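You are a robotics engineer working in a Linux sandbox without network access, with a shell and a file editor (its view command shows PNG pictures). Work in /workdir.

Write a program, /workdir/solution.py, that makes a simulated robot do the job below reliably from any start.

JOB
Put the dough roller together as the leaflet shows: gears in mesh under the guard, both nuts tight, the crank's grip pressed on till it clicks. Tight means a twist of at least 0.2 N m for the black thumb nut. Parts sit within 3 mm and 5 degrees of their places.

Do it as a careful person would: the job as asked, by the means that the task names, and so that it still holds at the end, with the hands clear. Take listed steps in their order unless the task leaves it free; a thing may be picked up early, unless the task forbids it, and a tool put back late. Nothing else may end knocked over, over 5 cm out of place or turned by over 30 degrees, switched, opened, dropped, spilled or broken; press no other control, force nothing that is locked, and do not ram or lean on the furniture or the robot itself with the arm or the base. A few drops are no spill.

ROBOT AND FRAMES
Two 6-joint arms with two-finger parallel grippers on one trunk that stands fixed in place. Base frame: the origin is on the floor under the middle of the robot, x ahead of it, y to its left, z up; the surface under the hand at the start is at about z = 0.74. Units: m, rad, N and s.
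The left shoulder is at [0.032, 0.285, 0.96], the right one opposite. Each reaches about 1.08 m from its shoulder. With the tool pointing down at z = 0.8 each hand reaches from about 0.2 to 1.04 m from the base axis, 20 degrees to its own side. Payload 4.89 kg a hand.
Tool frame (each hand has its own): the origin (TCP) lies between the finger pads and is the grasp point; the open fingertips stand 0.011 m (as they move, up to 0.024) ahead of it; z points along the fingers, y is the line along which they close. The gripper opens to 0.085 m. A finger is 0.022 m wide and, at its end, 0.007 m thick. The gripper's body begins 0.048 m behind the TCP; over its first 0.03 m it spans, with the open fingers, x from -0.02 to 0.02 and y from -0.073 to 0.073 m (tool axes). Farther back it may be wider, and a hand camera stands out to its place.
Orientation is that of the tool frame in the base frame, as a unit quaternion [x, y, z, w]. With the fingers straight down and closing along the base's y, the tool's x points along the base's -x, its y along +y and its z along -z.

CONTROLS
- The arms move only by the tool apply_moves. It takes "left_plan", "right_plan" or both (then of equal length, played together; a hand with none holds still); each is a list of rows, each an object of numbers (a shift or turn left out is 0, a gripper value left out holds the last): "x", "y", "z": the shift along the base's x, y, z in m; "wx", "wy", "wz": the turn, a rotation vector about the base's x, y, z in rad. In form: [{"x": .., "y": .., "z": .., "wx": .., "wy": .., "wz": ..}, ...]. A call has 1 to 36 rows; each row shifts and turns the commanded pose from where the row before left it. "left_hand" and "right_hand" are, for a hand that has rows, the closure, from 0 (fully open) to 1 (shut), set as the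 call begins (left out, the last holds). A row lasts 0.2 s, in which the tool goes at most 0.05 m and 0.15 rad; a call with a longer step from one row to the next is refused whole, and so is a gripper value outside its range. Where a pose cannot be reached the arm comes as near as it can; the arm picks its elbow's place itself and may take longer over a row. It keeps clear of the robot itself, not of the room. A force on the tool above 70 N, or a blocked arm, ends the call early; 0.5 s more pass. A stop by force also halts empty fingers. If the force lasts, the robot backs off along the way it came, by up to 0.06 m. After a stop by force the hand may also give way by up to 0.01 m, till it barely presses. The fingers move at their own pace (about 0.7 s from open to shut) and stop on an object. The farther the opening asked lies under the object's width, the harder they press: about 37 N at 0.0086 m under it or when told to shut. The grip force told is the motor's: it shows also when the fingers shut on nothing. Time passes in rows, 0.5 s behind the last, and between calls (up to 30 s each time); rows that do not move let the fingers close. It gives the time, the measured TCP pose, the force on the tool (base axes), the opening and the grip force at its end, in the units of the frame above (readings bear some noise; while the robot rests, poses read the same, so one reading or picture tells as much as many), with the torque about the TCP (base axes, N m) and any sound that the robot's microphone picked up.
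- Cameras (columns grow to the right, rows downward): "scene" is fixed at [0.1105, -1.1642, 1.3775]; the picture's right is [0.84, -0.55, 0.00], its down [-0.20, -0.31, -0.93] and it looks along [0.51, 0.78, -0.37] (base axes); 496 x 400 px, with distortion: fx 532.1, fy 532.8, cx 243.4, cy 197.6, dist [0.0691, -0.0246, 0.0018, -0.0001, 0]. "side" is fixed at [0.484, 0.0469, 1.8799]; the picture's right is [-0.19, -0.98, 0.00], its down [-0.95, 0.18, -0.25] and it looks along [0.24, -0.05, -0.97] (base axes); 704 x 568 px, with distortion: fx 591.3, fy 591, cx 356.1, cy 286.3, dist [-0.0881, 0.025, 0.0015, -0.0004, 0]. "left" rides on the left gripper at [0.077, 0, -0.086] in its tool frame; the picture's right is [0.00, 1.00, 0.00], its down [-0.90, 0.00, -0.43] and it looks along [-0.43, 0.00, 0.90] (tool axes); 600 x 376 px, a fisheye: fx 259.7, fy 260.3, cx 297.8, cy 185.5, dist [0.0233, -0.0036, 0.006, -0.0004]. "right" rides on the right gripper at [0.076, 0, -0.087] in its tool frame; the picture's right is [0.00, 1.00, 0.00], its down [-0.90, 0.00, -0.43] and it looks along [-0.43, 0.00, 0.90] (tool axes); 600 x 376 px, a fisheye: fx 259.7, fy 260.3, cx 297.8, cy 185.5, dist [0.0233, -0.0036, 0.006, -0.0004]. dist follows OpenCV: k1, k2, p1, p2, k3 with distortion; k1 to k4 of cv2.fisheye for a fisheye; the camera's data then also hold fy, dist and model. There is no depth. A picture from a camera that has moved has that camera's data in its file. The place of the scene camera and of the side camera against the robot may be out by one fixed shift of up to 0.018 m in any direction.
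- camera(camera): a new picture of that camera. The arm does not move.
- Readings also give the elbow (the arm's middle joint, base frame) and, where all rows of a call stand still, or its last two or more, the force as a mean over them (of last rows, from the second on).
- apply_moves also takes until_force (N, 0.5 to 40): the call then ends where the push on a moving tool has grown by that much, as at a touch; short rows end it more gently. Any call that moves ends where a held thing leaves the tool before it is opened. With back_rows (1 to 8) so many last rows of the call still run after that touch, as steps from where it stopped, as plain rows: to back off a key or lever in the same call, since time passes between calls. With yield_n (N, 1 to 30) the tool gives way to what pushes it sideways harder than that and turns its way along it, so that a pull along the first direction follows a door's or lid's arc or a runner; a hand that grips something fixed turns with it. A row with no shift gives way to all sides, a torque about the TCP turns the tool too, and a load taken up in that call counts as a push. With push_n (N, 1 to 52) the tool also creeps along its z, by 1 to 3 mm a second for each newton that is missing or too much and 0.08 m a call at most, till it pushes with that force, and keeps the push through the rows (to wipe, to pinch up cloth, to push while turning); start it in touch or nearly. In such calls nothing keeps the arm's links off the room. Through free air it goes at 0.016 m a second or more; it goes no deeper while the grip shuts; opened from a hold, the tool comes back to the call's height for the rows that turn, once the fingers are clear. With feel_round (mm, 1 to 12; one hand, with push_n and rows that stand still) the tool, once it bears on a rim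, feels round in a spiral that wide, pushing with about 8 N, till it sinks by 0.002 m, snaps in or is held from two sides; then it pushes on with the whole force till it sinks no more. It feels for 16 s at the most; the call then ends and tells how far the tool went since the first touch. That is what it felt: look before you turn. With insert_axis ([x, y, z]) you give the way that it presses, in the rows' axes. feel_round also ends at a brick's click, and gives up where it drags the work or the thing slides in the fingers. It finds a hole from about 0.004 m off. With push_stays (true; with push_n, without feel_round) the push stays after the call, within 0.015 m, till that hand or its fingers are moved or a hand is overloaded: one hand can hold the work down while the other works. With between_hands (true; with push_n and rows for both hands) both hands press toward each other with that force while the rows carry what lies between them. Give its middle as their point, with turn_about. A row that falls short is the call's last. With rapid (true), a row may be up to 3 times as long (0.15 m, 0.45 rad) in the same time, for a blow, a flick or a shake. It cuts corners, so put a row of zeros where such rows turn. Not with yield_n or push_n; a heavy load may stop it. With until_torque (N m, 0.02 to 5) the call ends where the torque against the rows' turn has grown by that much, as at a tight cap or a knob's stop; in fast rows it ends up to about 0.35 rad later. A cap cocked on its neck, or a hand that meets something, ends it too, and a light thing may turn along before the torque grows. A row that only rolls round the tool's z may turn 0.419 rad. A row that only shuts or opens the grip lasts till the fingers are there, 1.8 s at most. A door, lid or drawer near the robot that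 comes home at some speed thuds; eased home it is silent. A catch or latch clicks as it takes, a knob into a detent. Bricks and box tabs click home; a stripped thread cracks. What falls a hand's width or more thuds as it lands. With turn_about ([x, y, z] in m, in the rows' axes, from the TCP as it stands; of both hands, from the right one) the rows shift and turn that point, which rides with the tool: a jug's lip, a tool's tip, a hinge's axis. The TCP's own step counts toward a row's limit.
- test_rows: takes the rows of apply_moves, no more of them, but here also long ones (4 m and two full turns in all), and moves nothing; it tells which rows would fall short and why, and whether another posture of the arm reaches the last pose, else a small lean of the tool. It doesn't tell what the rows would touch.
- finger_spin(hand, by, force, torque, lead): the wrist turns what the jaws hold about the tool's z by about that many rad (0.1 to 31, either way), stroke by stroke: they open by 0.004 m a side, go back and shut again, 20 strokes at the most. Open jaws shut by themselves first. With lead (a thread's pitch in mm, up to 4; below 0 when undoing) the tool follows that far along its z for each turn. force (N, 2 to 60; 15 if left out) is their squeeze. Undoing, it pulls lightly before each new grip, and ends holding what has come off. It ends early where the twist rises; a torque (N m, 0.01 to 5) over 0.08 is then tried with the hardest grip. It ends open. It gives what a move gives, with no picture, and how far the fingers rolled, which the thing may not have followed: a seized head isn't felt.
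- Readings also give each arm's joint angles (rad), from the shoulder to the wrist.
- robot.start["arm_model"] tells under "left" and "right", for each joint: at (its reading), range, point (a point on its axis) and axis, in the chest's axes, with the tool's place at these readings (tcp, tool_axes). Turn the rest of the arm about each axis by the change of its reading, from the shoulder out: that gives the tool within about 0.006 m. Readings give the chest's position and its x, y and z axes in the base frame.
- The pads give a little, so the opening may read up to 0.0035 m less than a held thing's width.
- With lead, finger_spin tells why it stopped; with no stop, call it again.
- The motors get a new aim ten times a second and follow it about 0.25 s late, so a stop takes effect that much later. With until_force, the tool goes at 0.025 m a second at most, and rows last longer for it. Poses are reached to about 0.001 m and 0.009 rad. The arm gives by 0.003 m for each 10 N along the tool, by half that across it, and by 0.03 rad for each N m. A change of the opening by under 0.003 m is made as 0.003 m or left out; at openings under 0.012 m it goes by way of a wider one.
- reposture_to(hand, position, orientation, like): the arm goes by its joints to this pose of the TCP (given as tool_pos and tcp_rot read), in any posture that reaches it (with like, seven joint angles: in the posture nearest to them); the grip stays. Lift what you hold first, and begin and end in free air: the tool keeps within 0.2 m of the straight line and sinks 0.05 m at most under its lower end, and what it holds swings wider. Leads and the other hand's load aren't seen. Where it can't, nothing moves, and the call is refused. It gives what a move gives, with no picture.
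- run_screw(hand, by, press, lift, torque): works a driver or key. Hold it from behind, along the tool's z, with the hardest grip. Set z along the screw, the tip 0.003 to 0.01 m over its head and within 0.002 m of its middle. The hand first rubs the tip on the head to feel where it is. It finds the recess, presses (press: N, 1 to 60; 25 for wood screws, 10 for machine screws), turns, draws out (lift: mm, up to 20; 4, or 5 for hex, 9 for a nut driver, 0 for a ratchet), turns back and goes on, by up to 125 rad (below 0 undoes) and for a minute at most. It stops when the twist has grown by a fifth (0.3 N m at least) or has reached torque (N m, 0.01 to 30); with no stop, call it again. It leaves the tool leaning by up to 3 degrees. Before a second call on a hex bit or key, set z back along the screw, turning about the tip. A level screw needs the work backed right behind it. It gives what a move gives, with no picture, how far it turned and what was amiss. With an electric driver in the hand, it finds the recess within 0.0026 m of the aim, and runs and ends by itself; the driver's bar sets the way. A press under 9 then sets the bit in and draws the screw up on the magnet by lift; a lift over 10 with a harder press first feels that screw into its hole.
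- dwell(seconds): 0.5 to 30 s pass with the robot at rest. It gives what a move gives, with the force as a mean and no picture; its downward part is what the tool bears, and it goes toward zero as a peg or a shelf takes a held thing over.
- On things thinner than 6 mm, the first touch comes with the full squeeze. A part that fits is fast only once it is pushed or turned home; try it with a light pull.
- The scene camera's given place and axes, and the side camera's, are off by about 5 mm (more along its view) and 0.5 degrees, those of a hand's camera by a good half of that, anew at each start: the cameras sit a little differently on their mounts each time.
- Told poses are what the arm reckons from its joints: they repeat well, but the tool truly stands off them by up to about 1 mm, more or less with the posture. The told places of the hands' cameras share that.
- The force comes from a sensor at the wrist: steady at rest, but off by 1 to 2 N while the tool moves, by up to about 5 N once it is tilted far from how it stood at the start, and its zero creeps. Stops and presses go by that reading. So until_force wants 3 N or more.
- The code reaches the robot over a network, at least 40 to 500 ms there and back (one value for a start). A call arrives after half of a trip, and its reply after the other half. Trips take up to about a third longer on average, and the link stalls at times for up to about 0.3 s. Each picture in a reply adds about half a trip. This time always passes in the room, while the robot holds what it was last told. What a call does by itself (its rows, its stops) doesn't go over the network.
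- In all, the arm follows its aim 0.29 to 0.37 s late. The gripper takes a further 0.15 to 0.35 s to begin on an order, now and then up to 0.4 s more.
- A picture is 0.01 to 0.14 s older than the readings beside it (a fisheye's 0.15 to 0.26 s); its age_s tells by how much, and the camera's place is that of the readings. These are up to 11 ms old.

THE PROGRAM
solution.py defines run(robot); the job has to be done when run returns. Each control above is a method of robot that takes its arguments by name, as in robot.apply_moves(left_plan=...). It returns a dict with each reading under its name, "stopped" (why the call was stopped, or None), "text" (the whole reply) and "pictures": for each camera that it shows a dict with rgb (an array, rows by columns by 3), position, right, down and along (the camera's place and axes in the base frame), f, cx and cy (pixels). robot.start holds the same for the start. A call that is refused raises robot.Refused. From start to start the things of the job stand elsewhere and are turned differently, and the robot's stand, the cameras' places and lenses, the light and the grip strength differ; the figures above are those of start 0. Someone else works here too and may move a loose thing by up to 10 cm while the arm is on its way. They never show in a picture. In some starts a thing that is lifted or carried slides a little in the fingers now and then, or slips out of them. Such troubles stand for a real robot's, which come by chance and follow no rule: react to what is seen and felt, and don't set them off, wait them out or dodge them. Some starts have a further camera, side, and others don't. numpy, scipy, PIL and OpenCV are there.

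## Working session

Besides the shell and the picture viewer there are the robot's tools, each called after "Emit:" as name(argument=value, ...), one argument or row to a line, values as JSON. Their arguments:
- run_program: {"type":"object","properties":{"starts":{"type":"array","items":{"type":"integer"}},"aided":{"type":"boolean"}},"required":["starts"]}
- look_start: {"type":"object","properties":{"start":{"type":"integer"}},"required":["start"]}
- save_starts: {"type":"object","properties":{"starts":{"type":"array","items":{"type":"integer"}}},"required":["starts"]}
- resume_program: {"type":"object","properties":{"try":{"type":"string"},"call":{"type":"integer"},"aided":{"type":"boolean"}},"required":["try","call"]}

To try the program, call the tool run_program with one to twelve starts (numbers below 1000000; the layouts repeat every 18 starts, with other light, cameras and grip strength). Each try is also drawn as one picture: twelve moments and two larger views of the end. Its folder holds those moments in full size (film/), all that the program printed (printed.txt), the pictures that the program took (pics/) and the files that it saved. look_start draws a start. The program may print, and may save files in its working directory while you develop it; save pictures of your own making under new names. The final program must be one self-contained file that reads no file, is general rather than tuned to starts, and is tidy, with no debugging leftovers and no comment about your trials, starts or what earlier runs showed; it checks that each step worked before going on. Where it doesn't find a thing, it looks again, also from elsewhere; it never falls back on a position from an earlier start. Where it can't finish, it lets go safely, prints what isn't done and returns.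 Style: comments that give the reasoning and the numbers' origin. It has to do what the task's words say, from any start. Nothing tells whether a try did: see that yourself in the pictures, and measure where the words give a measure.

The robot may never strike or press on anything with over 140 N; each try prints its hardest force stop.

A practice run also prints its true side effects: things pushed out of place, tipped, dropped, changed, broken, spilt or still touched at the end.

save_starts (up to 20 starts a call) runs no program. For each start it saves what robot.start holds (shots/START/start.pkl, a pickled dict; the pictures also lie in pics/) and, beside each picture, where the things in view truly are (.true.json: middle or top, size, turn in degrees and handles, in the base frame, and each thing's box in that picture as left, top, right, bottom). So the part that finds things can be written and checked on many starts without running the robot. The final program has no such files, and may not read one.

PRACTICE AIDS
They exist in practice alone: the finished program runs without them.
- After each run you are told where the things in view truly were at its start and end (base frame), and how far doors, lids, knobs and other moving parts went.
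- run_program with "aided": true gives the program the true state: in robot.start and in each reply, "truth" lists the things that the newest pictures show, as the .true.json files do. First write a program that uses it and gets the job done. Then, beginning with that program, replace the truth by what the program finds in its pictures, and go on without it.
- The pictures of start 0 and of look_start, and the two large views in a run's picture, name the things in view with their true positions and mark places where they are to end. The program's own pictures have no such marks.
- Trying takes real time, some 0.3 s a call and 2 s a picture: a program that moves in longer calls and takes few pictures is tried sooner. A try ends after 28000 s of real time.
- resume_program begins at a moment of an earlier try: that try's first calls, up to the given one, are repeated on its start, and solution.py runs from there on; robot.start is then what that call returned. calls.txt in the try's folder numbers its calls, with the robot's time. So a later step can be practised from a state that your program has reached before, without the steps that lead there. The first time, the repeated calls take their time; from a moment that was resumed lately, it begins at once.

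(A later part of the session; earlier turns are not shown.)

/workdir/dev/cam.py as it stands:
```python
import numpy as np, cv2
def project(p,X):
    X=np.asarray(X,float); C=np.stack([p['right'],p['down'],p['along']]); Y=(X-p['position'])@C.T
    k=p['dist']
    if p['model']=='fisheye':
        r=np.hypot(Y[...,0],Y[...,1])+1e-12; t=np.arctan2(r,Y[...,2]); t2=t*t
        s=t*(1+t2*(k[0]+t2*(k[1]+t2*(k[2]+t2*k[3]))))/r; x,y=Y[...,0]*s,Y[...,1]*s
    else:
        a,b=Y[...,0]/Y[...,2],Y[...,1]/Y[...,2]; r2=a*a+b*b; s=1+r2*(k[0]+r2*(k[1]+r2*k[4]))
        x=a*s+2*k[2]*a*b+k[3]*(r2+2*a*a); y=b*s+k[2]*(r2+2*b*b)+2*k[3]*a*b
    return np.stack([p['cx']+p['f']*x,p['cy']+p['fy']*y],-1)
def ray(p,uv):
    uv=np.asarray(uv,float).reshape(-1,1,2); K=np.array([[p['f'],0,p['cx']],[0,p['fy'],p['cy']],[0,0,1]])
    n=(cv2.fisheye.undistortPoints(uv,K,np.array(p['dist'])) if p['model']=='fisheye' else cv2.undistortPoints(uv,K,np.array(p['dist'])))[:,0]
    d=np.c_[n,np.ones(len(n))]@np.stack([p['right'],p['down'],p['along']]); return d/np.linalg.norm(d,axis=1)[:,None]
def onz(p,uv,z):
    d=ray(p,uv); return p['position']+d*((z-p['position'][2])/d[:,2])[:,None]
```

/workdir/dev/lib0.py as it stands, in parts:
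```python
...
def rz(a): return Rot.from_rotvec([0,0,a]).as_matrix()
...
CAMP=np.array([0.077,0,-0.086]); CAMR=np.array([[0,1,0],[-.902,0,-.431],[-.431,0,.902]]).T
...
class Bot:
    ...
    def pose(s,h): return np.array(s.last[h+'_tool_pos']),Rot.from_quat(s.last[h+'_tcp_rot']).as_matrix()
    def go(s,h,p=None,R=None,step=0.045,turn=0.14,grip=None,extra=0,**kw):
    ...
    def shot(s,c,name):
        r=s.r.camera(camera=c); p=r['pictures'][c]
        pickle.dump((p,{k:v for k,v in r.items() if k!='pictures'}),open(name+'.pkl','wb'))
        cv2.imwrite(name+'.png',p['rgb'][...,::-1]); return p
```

View /workdir/dev/m.png

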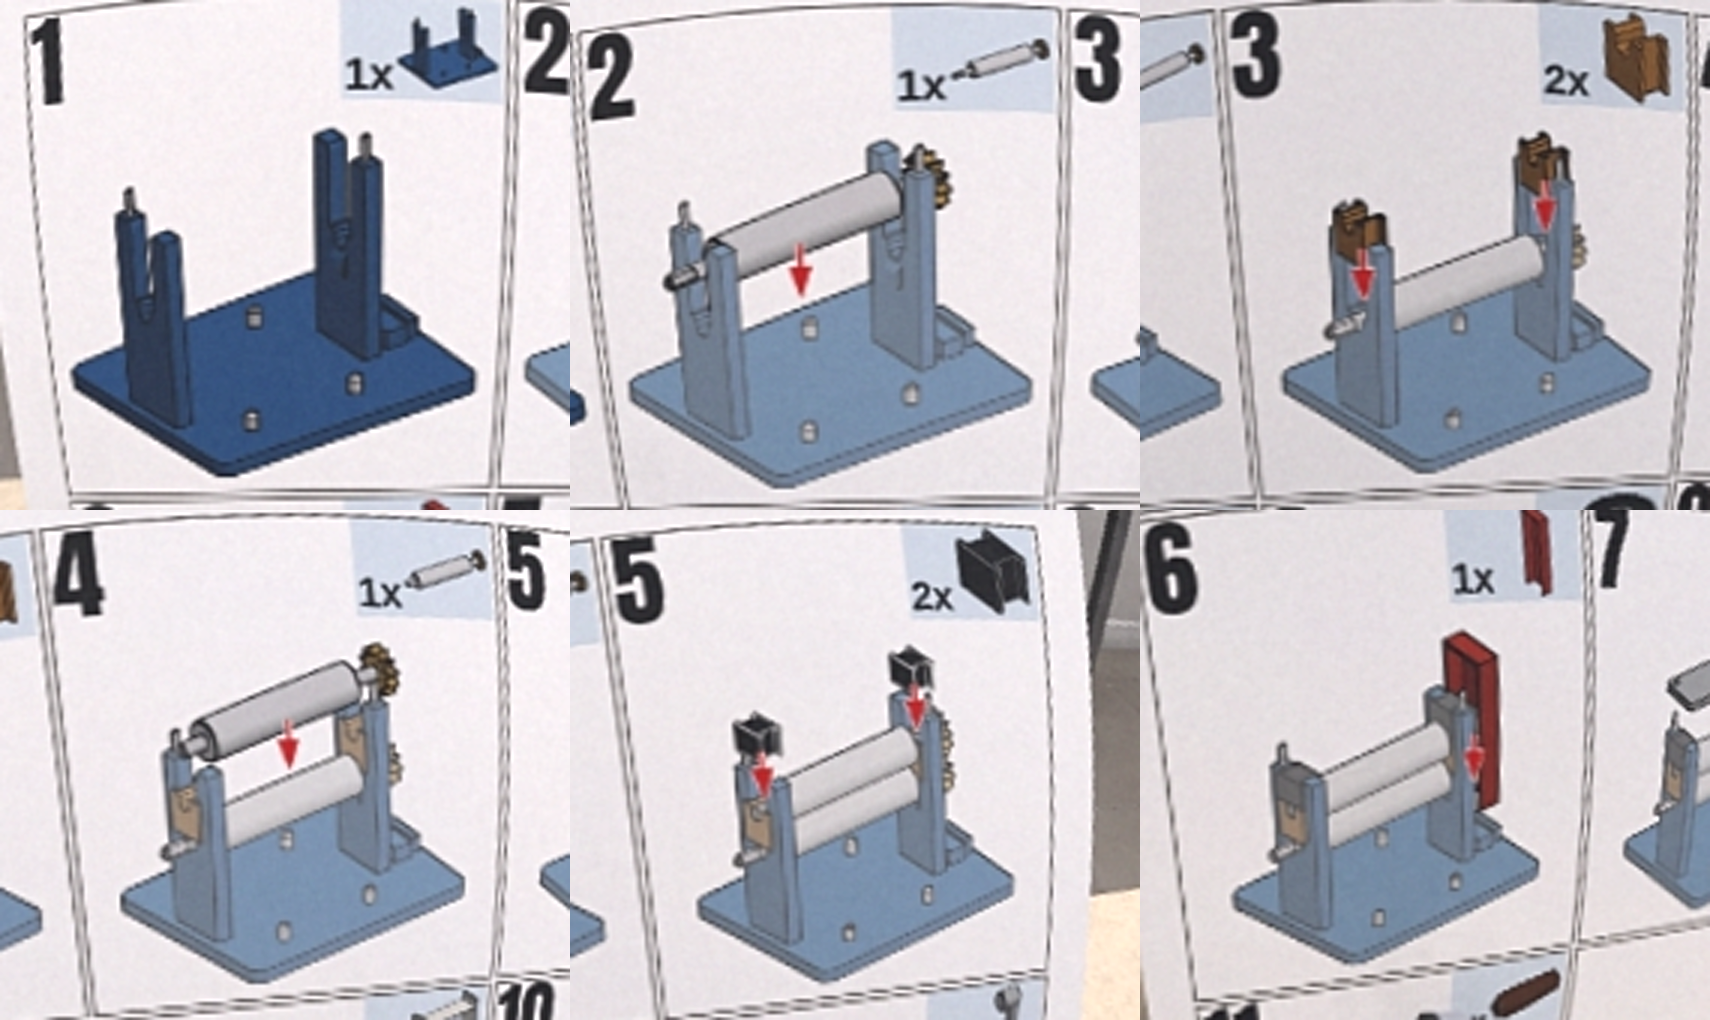

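View /workdir/dev/m2.png

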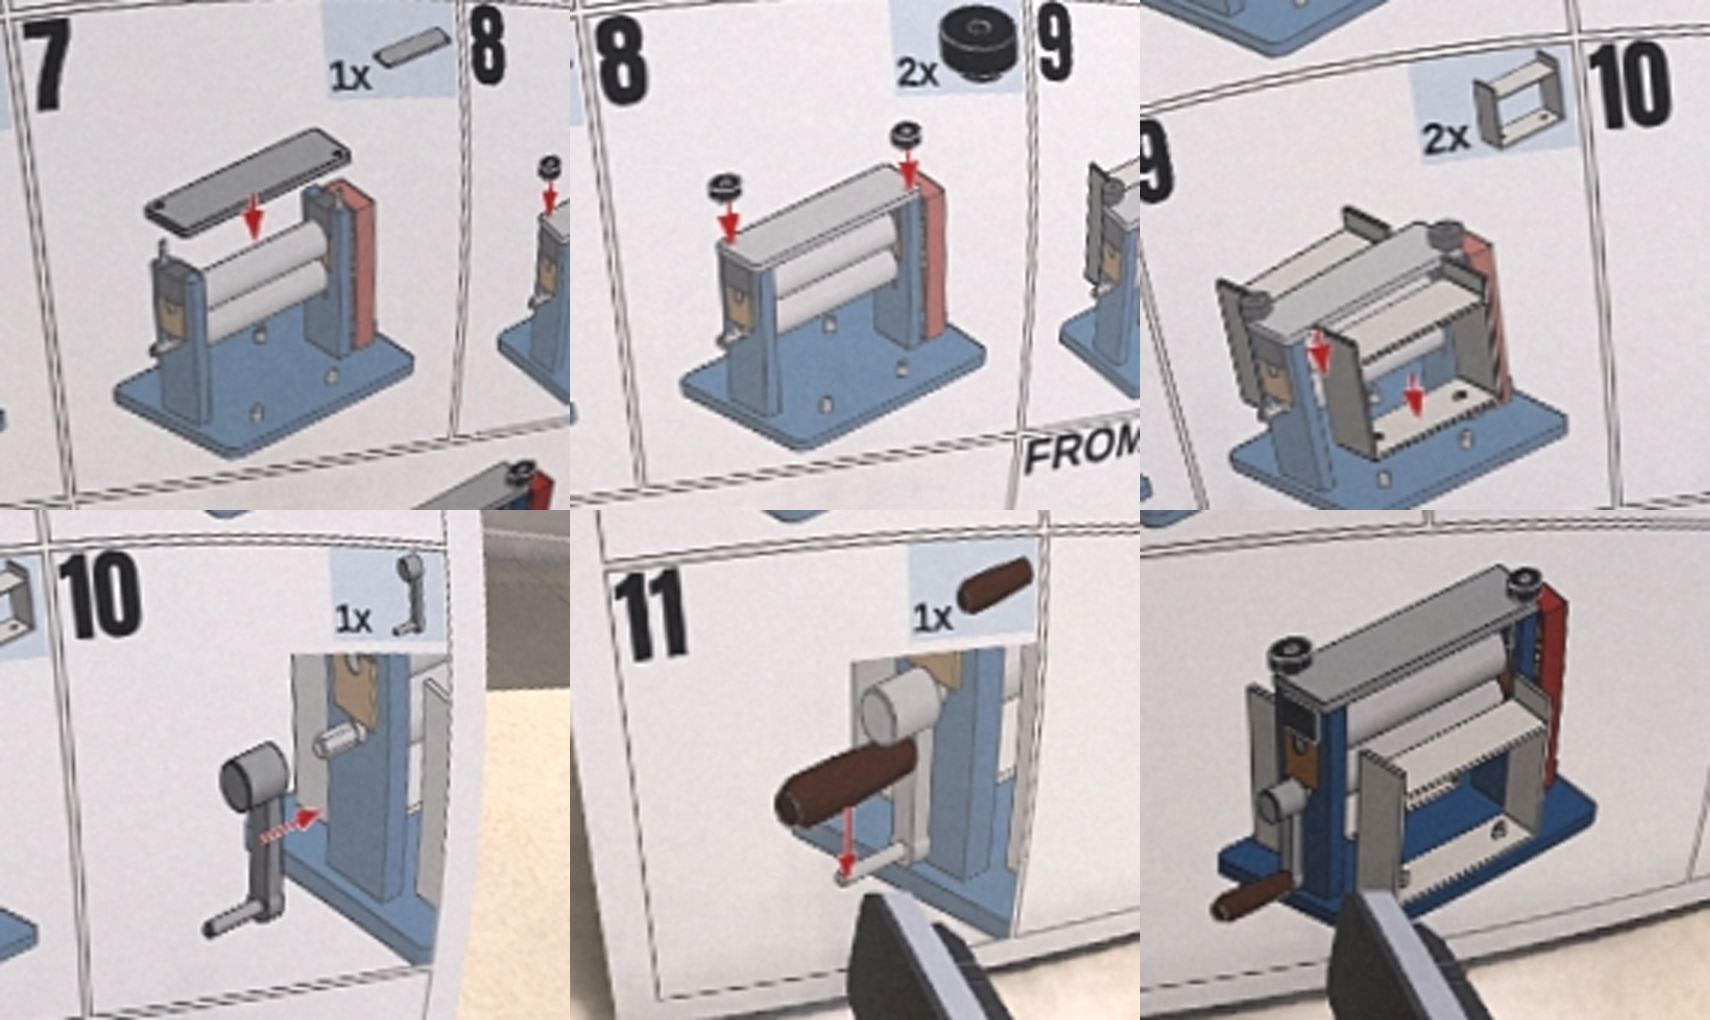

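```bash
cd /workdir; cat > dev/kin0.py <<'E'
A2,A3,D4,D5,D6=0.425,0.392,0.134,0.100,0.242
QLO=np.array([-2.967,-1.658,0.035,-1.152,-2.967,-3.054]);QHI=np.array([2.967,1.955,2.862,4.765,2.967,3.054])
MIR=np.diag([1.,-1,1]); BASE=np.array([0.06,-0.42,0.96])
def fk(h,q):
    er=np.array([np.cos(q[0]),np.sin(q[0]),0]);et=np.array([-er[1],er[0],0]);ez=np.array([0,0,1.])
    a=q[1];b=a+q[2];t=b-q[3]
    u=np.cos(t)*er-np.sin(t)*ez; v=-np.sin(t)*er-np.cos(t)*ez
    W=BASE+A2*(np.sin(a)*er+np.cos(a)*ez)+A3*(np.sin(b)*er+np.cos(b)*ez)+D4*et+D5*u
    z=np.cos(q[4])*et+np.sin(q[4])*v; y0=np.cross(z,-u)
    x=np.cos(q[5])*-u+np.sin(q[5])*y0; R=np.stack([x,np.cross(z,x),z],1); p=W+D6*z
    return (MIR@p,MIR@R@MIR) if h=='left' else (p,R)
def ik(h,p,R):
    if h=='left':p,R=MIR@p,MIR@R@MIR
    W=p-D6*R[:,2]-BASE; d=np.hypot(W[0],W[1]); out=[]
    if d<D4+.01:return out
    q0=np.arctan2(W[1],W[0])-np.arcsin(D4/d)
    er=np.array([np.cos(q0),np.sin(q0),0]);et=np.array([-er[1],er[0],0]);z=R[:,2]
    for s in(1,-1):
        q5=s*np.arccos(np.clip(z@et,-1,1)); t=np.arctan2(-s*(z@er),-s*z[2])
        u=np.cos(t)*er-np.sin(t)*np.array([0,0,1.]); P=W-D5*u; r,zz=P@er,P[2]
        c=(r*r+zz*zz-A2*A2-A3*A3)/(2*A2*A3)
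        if abs(c)>1:continue
        q3=np.arccos(c);q1=np.arctan2(r,zz)-np.arctan2(A3*np.sin(q3),A2+A3*c)
        q4=(q1+q3-t-QLO[3])%(2*np.pi)+QLO[3]
        q6=np.arctan2(R[:,0]@np.cross(z,-u),R[:,0]@-u)
        q=np.array([q0,q1,q3,q4,q5,q6])
        if (q>=QLO).all() and (q<=QHI).all():out.append(q)
    return out
def joints(r,h): return np.delete(np.array(r[h+'_joint angles']),2)
E
cd dev; cat lib0.py kin0.py > t.py; cat >> t.py <<'E'
for i in (0,3,7):
  s=pickle.load(open(f'../shots/{i}/start.pkl','rb'))
  for h in('left','right'):
    q=joints(s,h);p,R=fk(h,q);print(np.round(p-s[h+'_tool_pos'],4),np.round(Rot.from_matrix(R).as_quat(),3),q,np.round(ik(h,p,R),3).tolist())
p,R=fk('left',[-0.058, 0.539,  1.712, 3.314, 1.443, 3.061]);print(p,Rot.from_matrix(R).as_quat())
E
python3 t.py
```

```text
[0.0004 0.0005 0.0004] [-0.     1.    -0.     0.001] [0.202 0.042 1.679 1.723 1.571 0.202] [[0.202, 0.042, 1.679, 1.723, 1.571, 0.202], [0.202, 0.526, 1.048, 4.717, -1.571, -2.94]]
[-0.0001 -0.      0.0005] [ 0.  1. -0. -0.] [-0.216  0.286  1.41   1.696  1.571 -0.215] [[-0.216, 0.286, 1.41, 1.696, 1.571, -0.215], [-0.216, 0.876, 0.471, 4.489, -1.571, 2.927]]
[ 0.0002 -0.0005 -0.0001] [-0.  1.  0. -0.] [-0.34   0.096  1.824  1.92   1.571 -0.34 ] [[-0.34, 0.096, 1.824, 1.92, 1.571, -0.34]]
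[-0.0005  0.0004 -0.0004] [ 0.  1. -0.  0.] [0.332 0.204 1.637 1.841 1.571 0.332] [[0.332, 0.204, 1.637, 1.841, 1.571, 0.332], [0.332, 0.695, 0.914, 4.75, -1.571, -2.81]]
[0.0002 0.0007 0.0006] [-0.001  1.     0.     0.001] [-0.199  0.281  1.419  1.702  1.571 -0.197] [[-0.199, 0.281, 1.419, 1.702, 1.571, -0.197], [-0.199, 0.865, 0.494, 4.503, -1.571, 2.945]]
[0.0003 0.0004 0.0005] [-0.  1. -0.  0.] [0.295 0.176 1.712 1.888 1.571 0.295] [[0.295, 0.176, 1.712, 1.888, 1.571, 0.295]]
[0.84950807 0.30072263 1.04886381] [ 0.85986807 -0.04207911  0.50839016  0.01989215]
```

View /workdir/runs/002_start0/film.png

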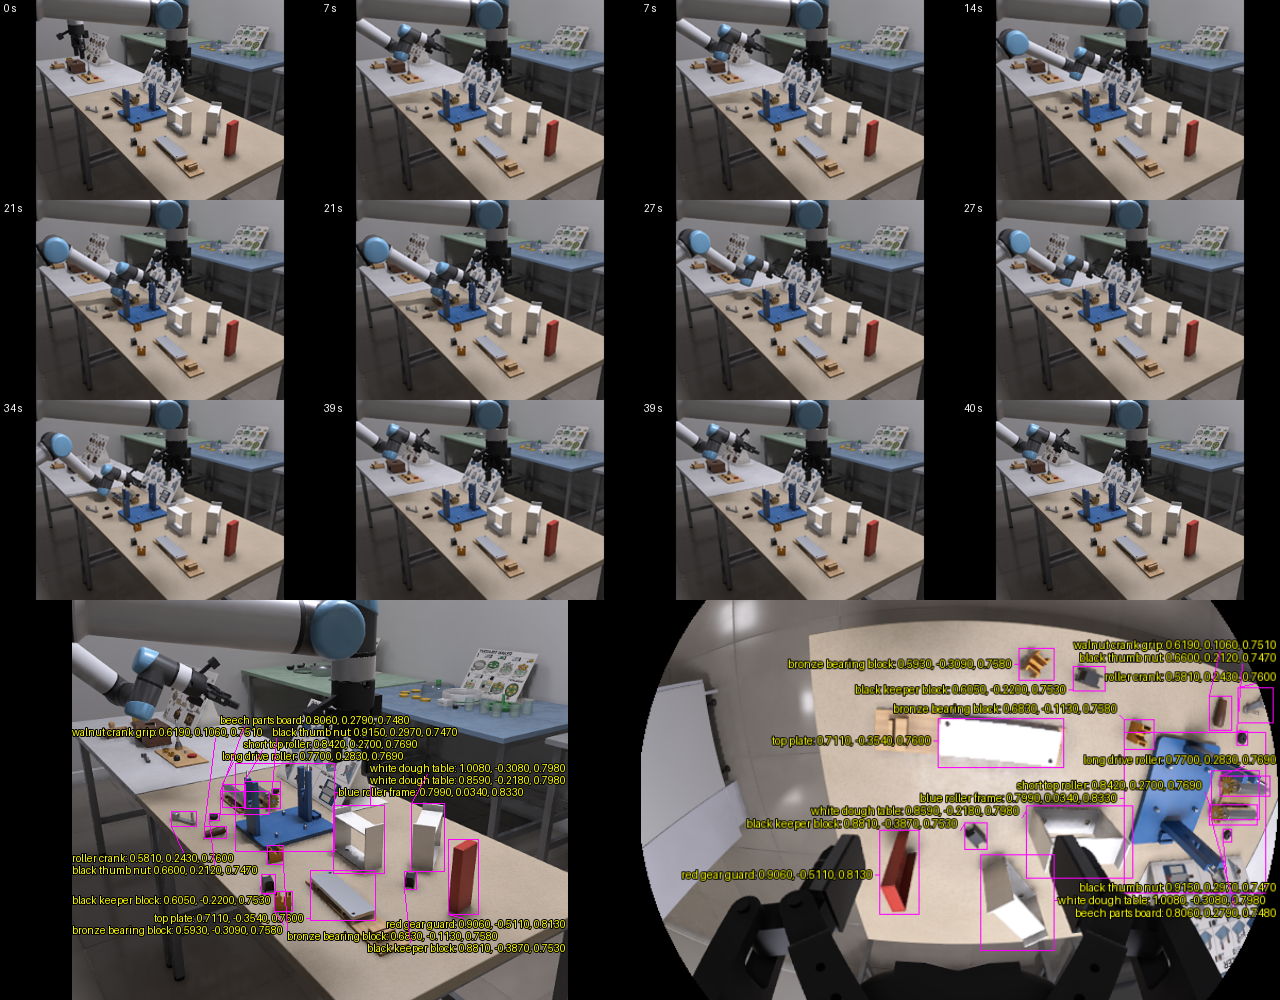

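```bash
cd /workdir; cat > dev/explore.py <<'E'
def hand_pts():
    P=[]
    for s in(1,-1):
        P+=[(0,s*.047,0.003,.013),(0,s*.055,-.025,.02),(0,s*.055,-.05,.025),(0,s*.045,-.08,.03)]
    P+=[(0,0,z,.045) for z in(-.09,-.13,-.17,-.21,-.25,-.28)]+[(.08,0,-.1,.03),(.05,0,-.12,.02)]
    return np.array(P)
HP=hand_pts()
def clear(p,R,boxes):
    X=p+HP[:,:3]@R.T; d=(X[:,2]-0.74-HP[:,3]).min()
    for c,half,yaw in boxes:
        L=np.abs((X-c)@rz(yaw))-half; d=min(d,(np.linalg.norm(np.maximum(L,0),axis=1)-HP[:,3]).min())
    return d
def jmove(b,h,q1):
    q0=joints(b.last,h); n=1
    while 1:
        P=[fk(h,q0+(q1-q0)*k/n) for k in range(n+1)]
        st=[np.r_[B[0]-A[0],Rot.from_matrix(B[1]@A[1].T).as_rotvec()] for A,B in zip(P,P[1:])]
        if all(np.linalg.norm(s[:3])<.048 and np.linalg.norm(s[3:])<.145 for s in st):break
        n+=1
    rows=[dict(zip(['x','y','z','wx','wy','wz'],map(float,s))) for s in st]
    while rows:
        b.last=b.r.apply_moves(**{h+'_plan':rows[:36]});rows=rows[36:]
    b.cmd[h]=b.pose(h)
def view(b,h,name,t,az,el,dist,boxes,rolls=(180,90,-90,135,-135,0)):
    az,el=np.radians([az,el]); d=-np.array([np.cos(az)*np.cos(el),np.sin(az)*np.cos(el),np.sin(el)])
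    up=np.array([-np.cos(az)*np.sin(el),-np.sin(az)*np.sin(el),np.cos(el)])
    for extra in(0,.02,.05,.09):
      for ro in rolls:
        x=Rot.from_rotvec(d*np.radians(ro)).apply(up); R=np.stack([x,np.cross(d,x),d],1)@Rot.from_rotvec([0,.15,0]).as_matrix()
        p=np.array(t)-d*(dist+extra)-R@CAMP; hi=np.array([p[0],p[1],max(p[2]+.02,1.02)])
        ok=lambda pp:[q for q in ik(h,pp,R) if q[4]>0.3 and q[4]<2.8 and q[2]>.2]
        if not ok(p) or not ok(hi) or min(clear(p+(hi-p)*k/5,R,boxes) for k in range(6))<.004:continue
        jmove(b,h,ok(hi)[0]); b.go(h,p,R,extra=3); b.shot(h,name); b.go(h,hi); print(name,'roll',ro,extra); return
    print(name,'no view')
def true_boxes(robot):
    B=[]
    for t in robot.start['truth']:
        s=np.array(t['size'])
        if t['tilt']>45: s=np.array([s[2],s[2],s[0]]) if 'roller' not in t['name'] else np.array([.05,.23,.04]);
        B.append((np.array(t['centre']),s/2,np.radians(t['yaw']) if t['tilt']<45 else -0.05))
    return B
E
cat dev/lib0.py dev/kin0.py dev/explore.py > solution.py; cat >> solution.py <<'E'
def run(robot):
    b=Bot(robot); print(robot.start['truth'])
    B=true_boxes(robot)+[(np.array([1.11,.22,.87]),np.array([.08,.21,.14]),-.08)]
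    b.go('right',[0.45,-0.7,1.15]);b.go('left',[0.55,.2,1.1])
    V=[('f_top',(.8,.034,.8),180,89,.27),('f_a',(.8,.034,.82),150,45,.27),('f_b',(.8,.034,.82),100,35,.25),('f_c',(.8,.034,.82),210,45,.27),
    ('p1_top',(.705,.036,.9),180,89,.11),('p2_top',(.86,.033,.9),150,85,.11),('p1_a',(.705,.036,.87),180,15,.13),('p1_b',(.705,.036,.87),140,35,.13),('p1_c',(.705,.036,.87),90,15,.13),('p1_d',(.705,.036,.8),150,20,.16),
    ('p2_a',(.86,.033,.87),135,25,.13),('p2_c',(.86,.033,.87),90,15,.13),('s_a',(.89,.033,.76),90,45,.12),('s_b',(.89,.033,.76),70,65,.14),('s_c',(.86,.033,.78),130,35,.15),
    ('peg',(.745,.09,.755),120,35,.1),
    ('r_top',(.8,.28,.77),180,89,.2),('r_a',(.765,.18,.77),180,40,.1),('r_b',(.77,.38,.77),180,40,.1),('r_c',(.77,.39,.77),100,30,.1),('r_d',(.8,.18,.77),-110,55,.14),('r_e',(.77,.28,.77),180,35,.18),('r_f',(.77,.38,.77),180,85,.125),('r_g',(.8,.19,.77),180,85,.13),
    ('c_top',(.581,.243,.76),180,89,.13),('c_a',(.581,.243,.76),204,25,.11),('c_b',(.581,.243,.76),130,35,.11),
    ('n_top',(.66,.212,.75),180,89,.115),('n_a',(.66,.212,.75),110,25,.09),
    ('g_top',(.619,.106,.75),180,89,.12),('g_a',(.619,.106,.75),172,25,.1),('g_b',(.619,.106,.75),85,30,.1),('g_c',(.619,.106,.75),30,50,.1),
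    ('b_top',(.683,-.113,.76),180,89,.125),('b_a',(.683,-.113,.76),171,25,.09),('b_b',(.593,-.309,.76),146,25,.09),('b_c',(.593,-.309,.76),75,40,.09),('b_d',(.683,-.113,.76),115,35,.09),
    ('k_top',(.605,-.22,.755),180,89,.12),('k_a',(.605,-.22,.755),166,25,.09),('k_b',(.605,-.22,.755),90,30,.09),
    ('pl_a',(.715,-.29,.76),150,45,.12),('pl_b',(.71,-.35,.76),150,50,.22),('t_a',(.859,-.218,.8),170,30,.2),('t_b',(.859,-.218,.8),130,45,.2)]
    for v in V: view(b,'left',*v,B)
    b.go('left',[0.5,.4,1.1])
    V=[('gd_a',(.906,-.511,.81),-170,20,.2),('gd_b',(.906,-.511,.81),100,30,.2),('gd_c',(.906,-.511,.81),-100,30,.2),('gd_top',(.906,-.511,.88),180,89,.13),('t_top',(.859,-.218,.85),180,89,.15),('t_c',(.859,-.218,.8),180,15,.17),('pl_top',(.71,-.38,.76),180,89,.2),('bd',(.70,-.5,.76),-150,40,.12)]
    for v in V: view(b,'right',*v,B)
E
```

```text
(no output)
```

Emit:
run_program(
  starts=[0],
  aided=true,
)

```text
start 0: the program ran to its end; ended at 407 s after 196 calls; force stops 0; side effects: none; picture: runs/003_start0/film.png
truly, at the start (base frame, m): blue roller frame middle [0.799, 0.034, 0.833], turned -1.0 degrees; long drive roller middle [0.77, 0.283, 0.769], turned 64.0 degrees; short top roller middle [0.842, 0.27, 0.769], turned 67.0 degrees; top plate middle [0.711, -0.354, 0.76], turned -95.0 degrees; red gear guard middle [0.906, -0.511, 0.813], turned -80.0 degrees; bronze bearing block middle [0.593, -0.309, 0.758], turned -124.0 degrees; black keeper block middle [0.605, -0.22, 0.753], turned 166.0 degrees; white dough table middle [0.859, -0.218, 0.798], turned -93.0 degrees; bronze bearing block middle [0.683, -0.113, 0.758], turned -99.0 degrees; black keeper block middle [0.881, -0.387, 0.753], turned -50.0 degrees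; white dough table middle [1.008, -0.308, 0.798], turned 37.0 degrees; roller crank middle [0.581, 0.243, 0.76], turned 114.0 degrees; black thumb nut middle [0.915, 0.297, 0.747], turned -135.0 degrees; black thumb nut middle [0.66, 0.212, 0.747], turned -103.0 degrees; walnut crank grip middle [0.619, 0.106, 0.751], turned 172.0 degrees; beech parts board middle [0.707, -0.399, 0.754], turned -95.0 degrees
truly, at the end (base frame, m): blue roller frame middle [0.799, 0.034, 0.833], turned -1.0 degrees; long drive roller middle [0.77, 0.283, 0.769], turned 64.0 degrees; short top roller middle [0.842, 0.27, 0.769], turned 67.0 degrees; top plate middle [0.711, -0.354, 0.76], turned -95.0 degrees; red gear guard middle [0.906, -0.511, 0.813], turned -80.0 degrees; bronze bearing block middle [0.593, -0.309, 0.758], turned -124.0 degrees; black keeper block middle [0.605, -0.22, 0.753], turned 166.0 degrees; white dough table middle [0.859, -0.218, 0.798], turned -93.0 degrees; bronze bearing block middle [0.683, -0.113, 0.758], turned -99.0 degrees; black keeper block middle [0.881, -0.387, 0.753], turned -50.0 degrees; white dough table middle [1.008, -0.308, 0.798], turned 37.0 degrees; roller crank middle [0.581, 0.243, 0.76], turned 114.0 degrees; black thumb nut middle [0.915, 0.297, 0.747], turned -135.0 degrees; black thumb nut middle [0.66, 0.212, 0.747], turned -103.0 degrees; walnut crank grip middle [0.619, 0.106, 0.751], turned 172.0 degrees; beech parts board middle [0.707, -0.399, 0.754], turned -95.0 degrees
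op_z': [0.74, 0.887]}, {'name': 'bronze bearing block', 'centre': [0.593, -0.309, 0.758], 'size': [0.021, 0.035, 0.036], 'yaw': -124.0, 'tilt': 0, 'foot_top_z': [0.74, 0.776]}, {'name': 'black keeper block', 'centre': [0.605, -0.22, 0.753], 'size': [0.021, 0.035, 0.026], 'yaw': 166.0, 'tilt': 0, 'foot_top_z': [0.74, 0.765]}, {'name': 'white dough table', 'centre': [0.859, -0.218, 0.798], 'size': [0.138, 0.052, 0.117], 'yaw': -93.0, 'tilt': 0, 'foot_top_z': [0.74, 0.857]}, {'name': 'bronze bearing block', 'centre': [0.683, -0.113, 0.758], 'size': [0.021, 0.035, 0.036], 'yaw': -99.0, 'tilt': 0, 'foot_top_z': [0.74, 0.776]}, {'name': 'black keeper block', 'centre': [0.881, -0.387, 0.753], 'size': [0.021, 0.035, 0.026], 'yaw': -50.0, 'tilt': 0, 'foot_top_z': [0.74, 0.765]}, {'name': 'white dough table', 'centre': [1.008, -0.308, 0.798], 'size': [0.138, 0.052, 0.117], 'yaw': 37.0, 'tilt': 0, 'foot_top_z': [0.74, 0.857]}, {'name': 'roller crank', 'centre': [0.581, 0.243, 0.76], 'size': [0.089, 0.024, 0.04], 'yaw': 114.0, 'tilt': 0, 'foot_top_z': [0.74, 0.78]}, {'name': 'black thumb nut', 'centre': [0.915, 0.297, 0.747], 'size': [0.026, 0.026, 0.015], 'yaw': -135.0, 'tilt': 0, 'foot_top_z': [0.74, 0.755]}, {'name': 'black thumb nut', 'centre': [0.66, 0.212, 0.747], 'size': [0.026, 0.026, 0.015], 'yaw': -103.0, 'tilt': 0, 'foot_top_z': [0.74, 0.755]}, {'name': 'walnut crank grip', 'centre': [0.619, 0.106, 0.751], 'size': [0.023, 0.023, 0.056], 'yaw': 172.0, 'tilt': 86, 'foot_top_z': [0.738, 0.765]}, {'name': 'beech parts board', 'centre': [0.707, -0.399, 0.754], 'size': [0.3, 0.066, 0.028], 'yaw': -95.0, 'tilt': 0, 'foot_top_z': [0.74, 0.768]}]
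f_top roll 90 0
f_a roll 180 0
f_b roll 180 0
f_c roll 180 0
p1_top roll 0 0
p2_top roll -90 0.05
p1_a roll 180 0.02
p1_b roll -90 0
p1_c roll 180 0.02
p1_d roll -90 0
p2_a roll 180 0.05
p2_c roll 180 0.02
s_a no view
s_b no view
s_c no view
peg no view
r_top roll 180 0
r_a roll 90 0.05
r_b roll 180 0
r_c roll 180 0
r_d no view
r_e roll 180 0
r_f roll 90 0
r_g roll 90 0.02
c_top roll 180 0
c_a roll 180 0
c_b roll 180 0
n_top roll 90 0
n_a roll 180 0
g_top roll 90 0
g_a roll 180 0
g_b roll -135 0.02
g_c roll -90 0.09
b_top roll 0 0
b_a roll -135 0
b_b roll 180 0
b_c roll 180 0
b_d roll -135 0
k_top roll 90 0
k_a roll 180 0
k_b roll 180 0
pl_a roll 180 0
pl_b roll 180 0
t_a roll 180 0
t_b roll 180 0
gd_a roll 180 0
gd_b roll 180 0
gd_c roll 180 0
gd_top roll 90 0
t_top roll 90 0
t_c roll 180 0
pl_top roll 180 0
bd roll 180 0
```

```bash
cd /workdir/dev; cat > rv.py <<'E'
import pickle,cv2,numpy as np
from cam import *
def unit(v): v=np.asarray(v,float); return v/np.linalg.norm(v)
def load(n,run='003_start0'): return pickle.load(open(f'/workdir/runs/{run}/{n}.pkl','rb'))[0]
def rect(p,t=None,span=.09,N=600,gamma=.75,up=None):
    if t is None:
        d=unit(p['along']*np.cos(.296)-p['down']*np.sin(.296)); t=p['position']+d*.12
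    t=np.array(t); d=unit(t-p['position'])
    if up is None: up=(0,0,1) if d[2]>-.95 else (1,0,0)
    r=unit(np.cross(d,up)); dn=np.cross(d,r)
    g=(np.arange(N)-N/2+.5)*span/N
    X=t+g[None,:,None]*r+g[:,None,None]*dn; uv=project(p,X).astype(np.float32)
    im=cv2.remap(p['rgb'],uv[...,0],uv[...,1],cv2.INTER_CUBIC)
    im=(255*(im/255.)**gamma).astype(np.uint8)
    def pr(Y):
        Y=np.asarray(Y,float)-p['position']; s=np.linalg.norm(t-p['position'])/(Y@d)
        return np.stack([(Y@r)*s,(Y@dn)*s],-1)*N/span+N/2-.5
    return np.ascontiguousarray(im[...,::-1]),pr
def sheet(ims,cols,fn='/workdir/dev/m.png'):
    while len(ims)%cols: ims.append(np.zeros_like(ims[0]))
    cv2.imwrite(fn,np.vstack([np.hstack(ims[i:i+cols]) for i in range(0,len(ims),cols)]))
def lab(im,s): cv2.putText(im,s,(5,18),0,.6,(0,255,255),2); return im
E
python3 -c "
from rv import *
sheet([lab(rect(load(n),span=s)[0],n) for n,s in [('f_top',.14),('f_a',.13),('f_b',.14),('p1_top',.09),('p1_a',.12),('p1_b',.12)]],3)
sheet([lab(rect(load(n),span=s)[0],n) for n,s in [('p1_c',.12),('p1_d',.12),('p2_a',.1),('p2_c',.12),('p2_top',.1),('f_c',.13)]],3,'m2.png')
"
```

```text
(no output)
```

View /workdir/dev/m.png

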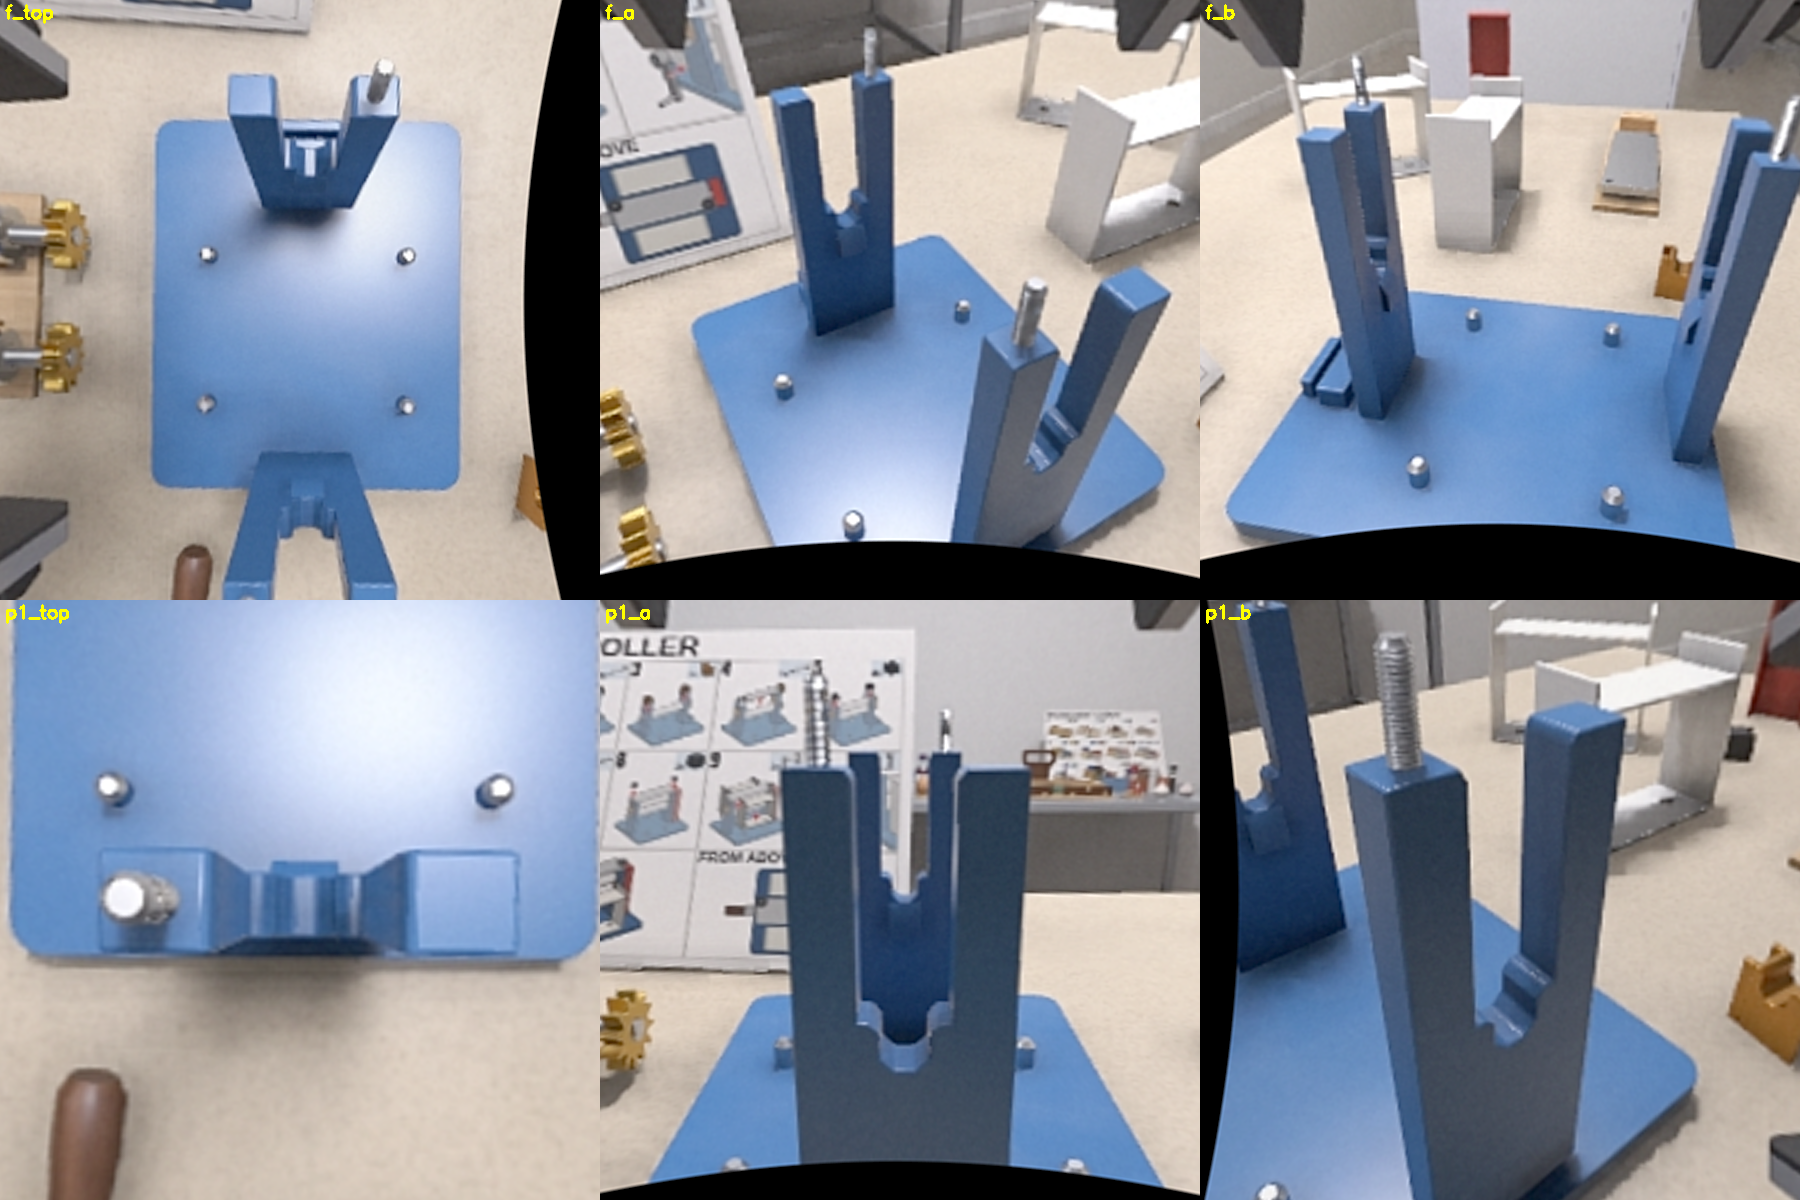

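View /workdir/dev/m2.png

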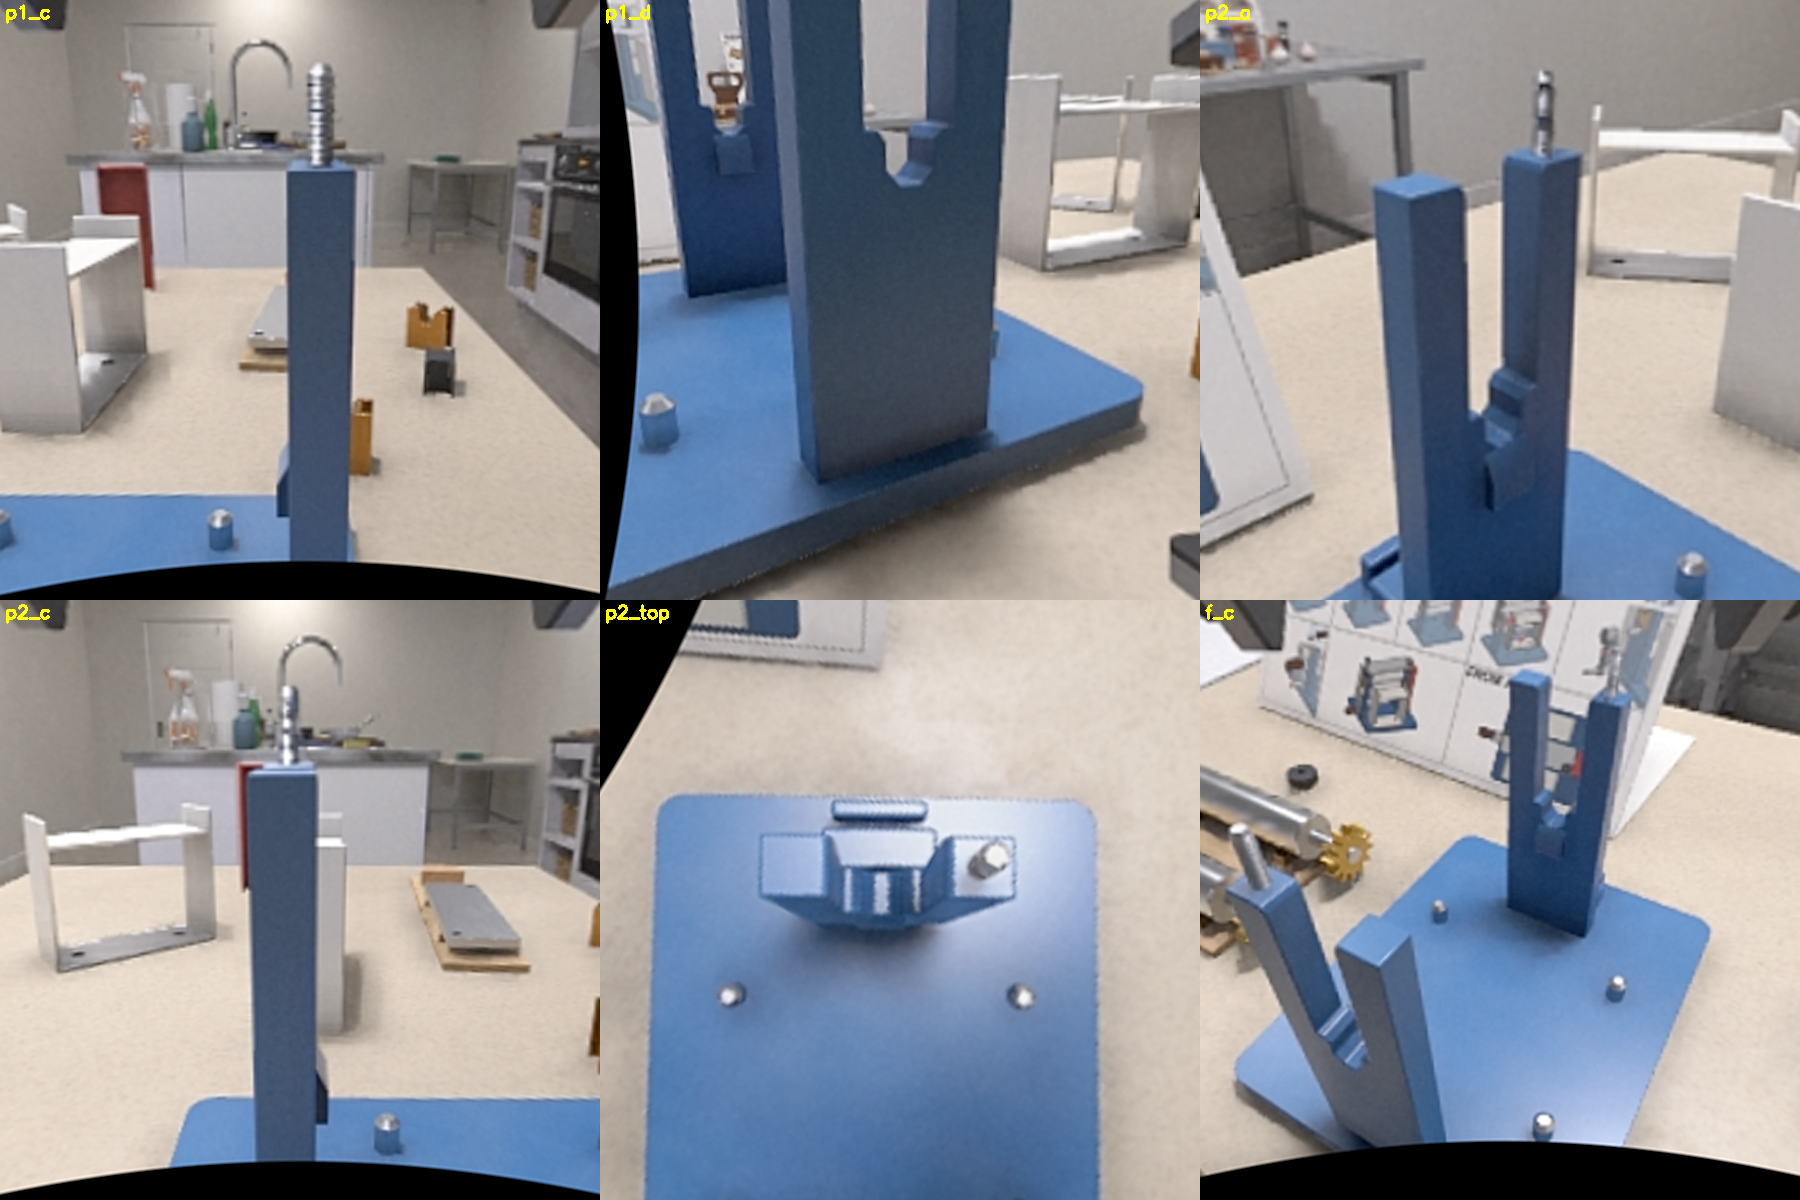

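```bash
cd /workdir/dev; python3 -c "
from rv import *
sheet([lab(rect(load(n),span=s,N=450)[0],n) for n,s in [('r_top',.15),('r_a',.06),('r_b',.08),('r_c',.07),('r_e',.16),('r_f',.07),('r_g',.08),('c_top',.1),('c_a',.11),('c_b',.08),('n_top',.04),('n_a',.05)]],4)
sheet([lab(rect(load(n),span=s,N=450)[0],n) for n,s in [('g_top',.08),('g_a',.05),('g_b',.07),('g_c',.04),('b_top',.06),('b_a',.08),('b_b',.08),('b_c',.08),('b_d',.08),('k_top',.06),('k_a',.07),('k_b',.07)]],4,'m2.png')
sheet([lab(rect(load(n),span=s,N=450)[0],n) for n,s in [('pl_a',.1),('pl_b',.13),('t_a',.12),('t_b',.12),('gd_a',.11),('gd_b',.1),('gd_c',.1),('gd_top',.08),('t_top',.13),('t_c',.14),('pl_top',.16),('bd',.1)]],4,'m3.png')
"
```

```text
(no output)
```

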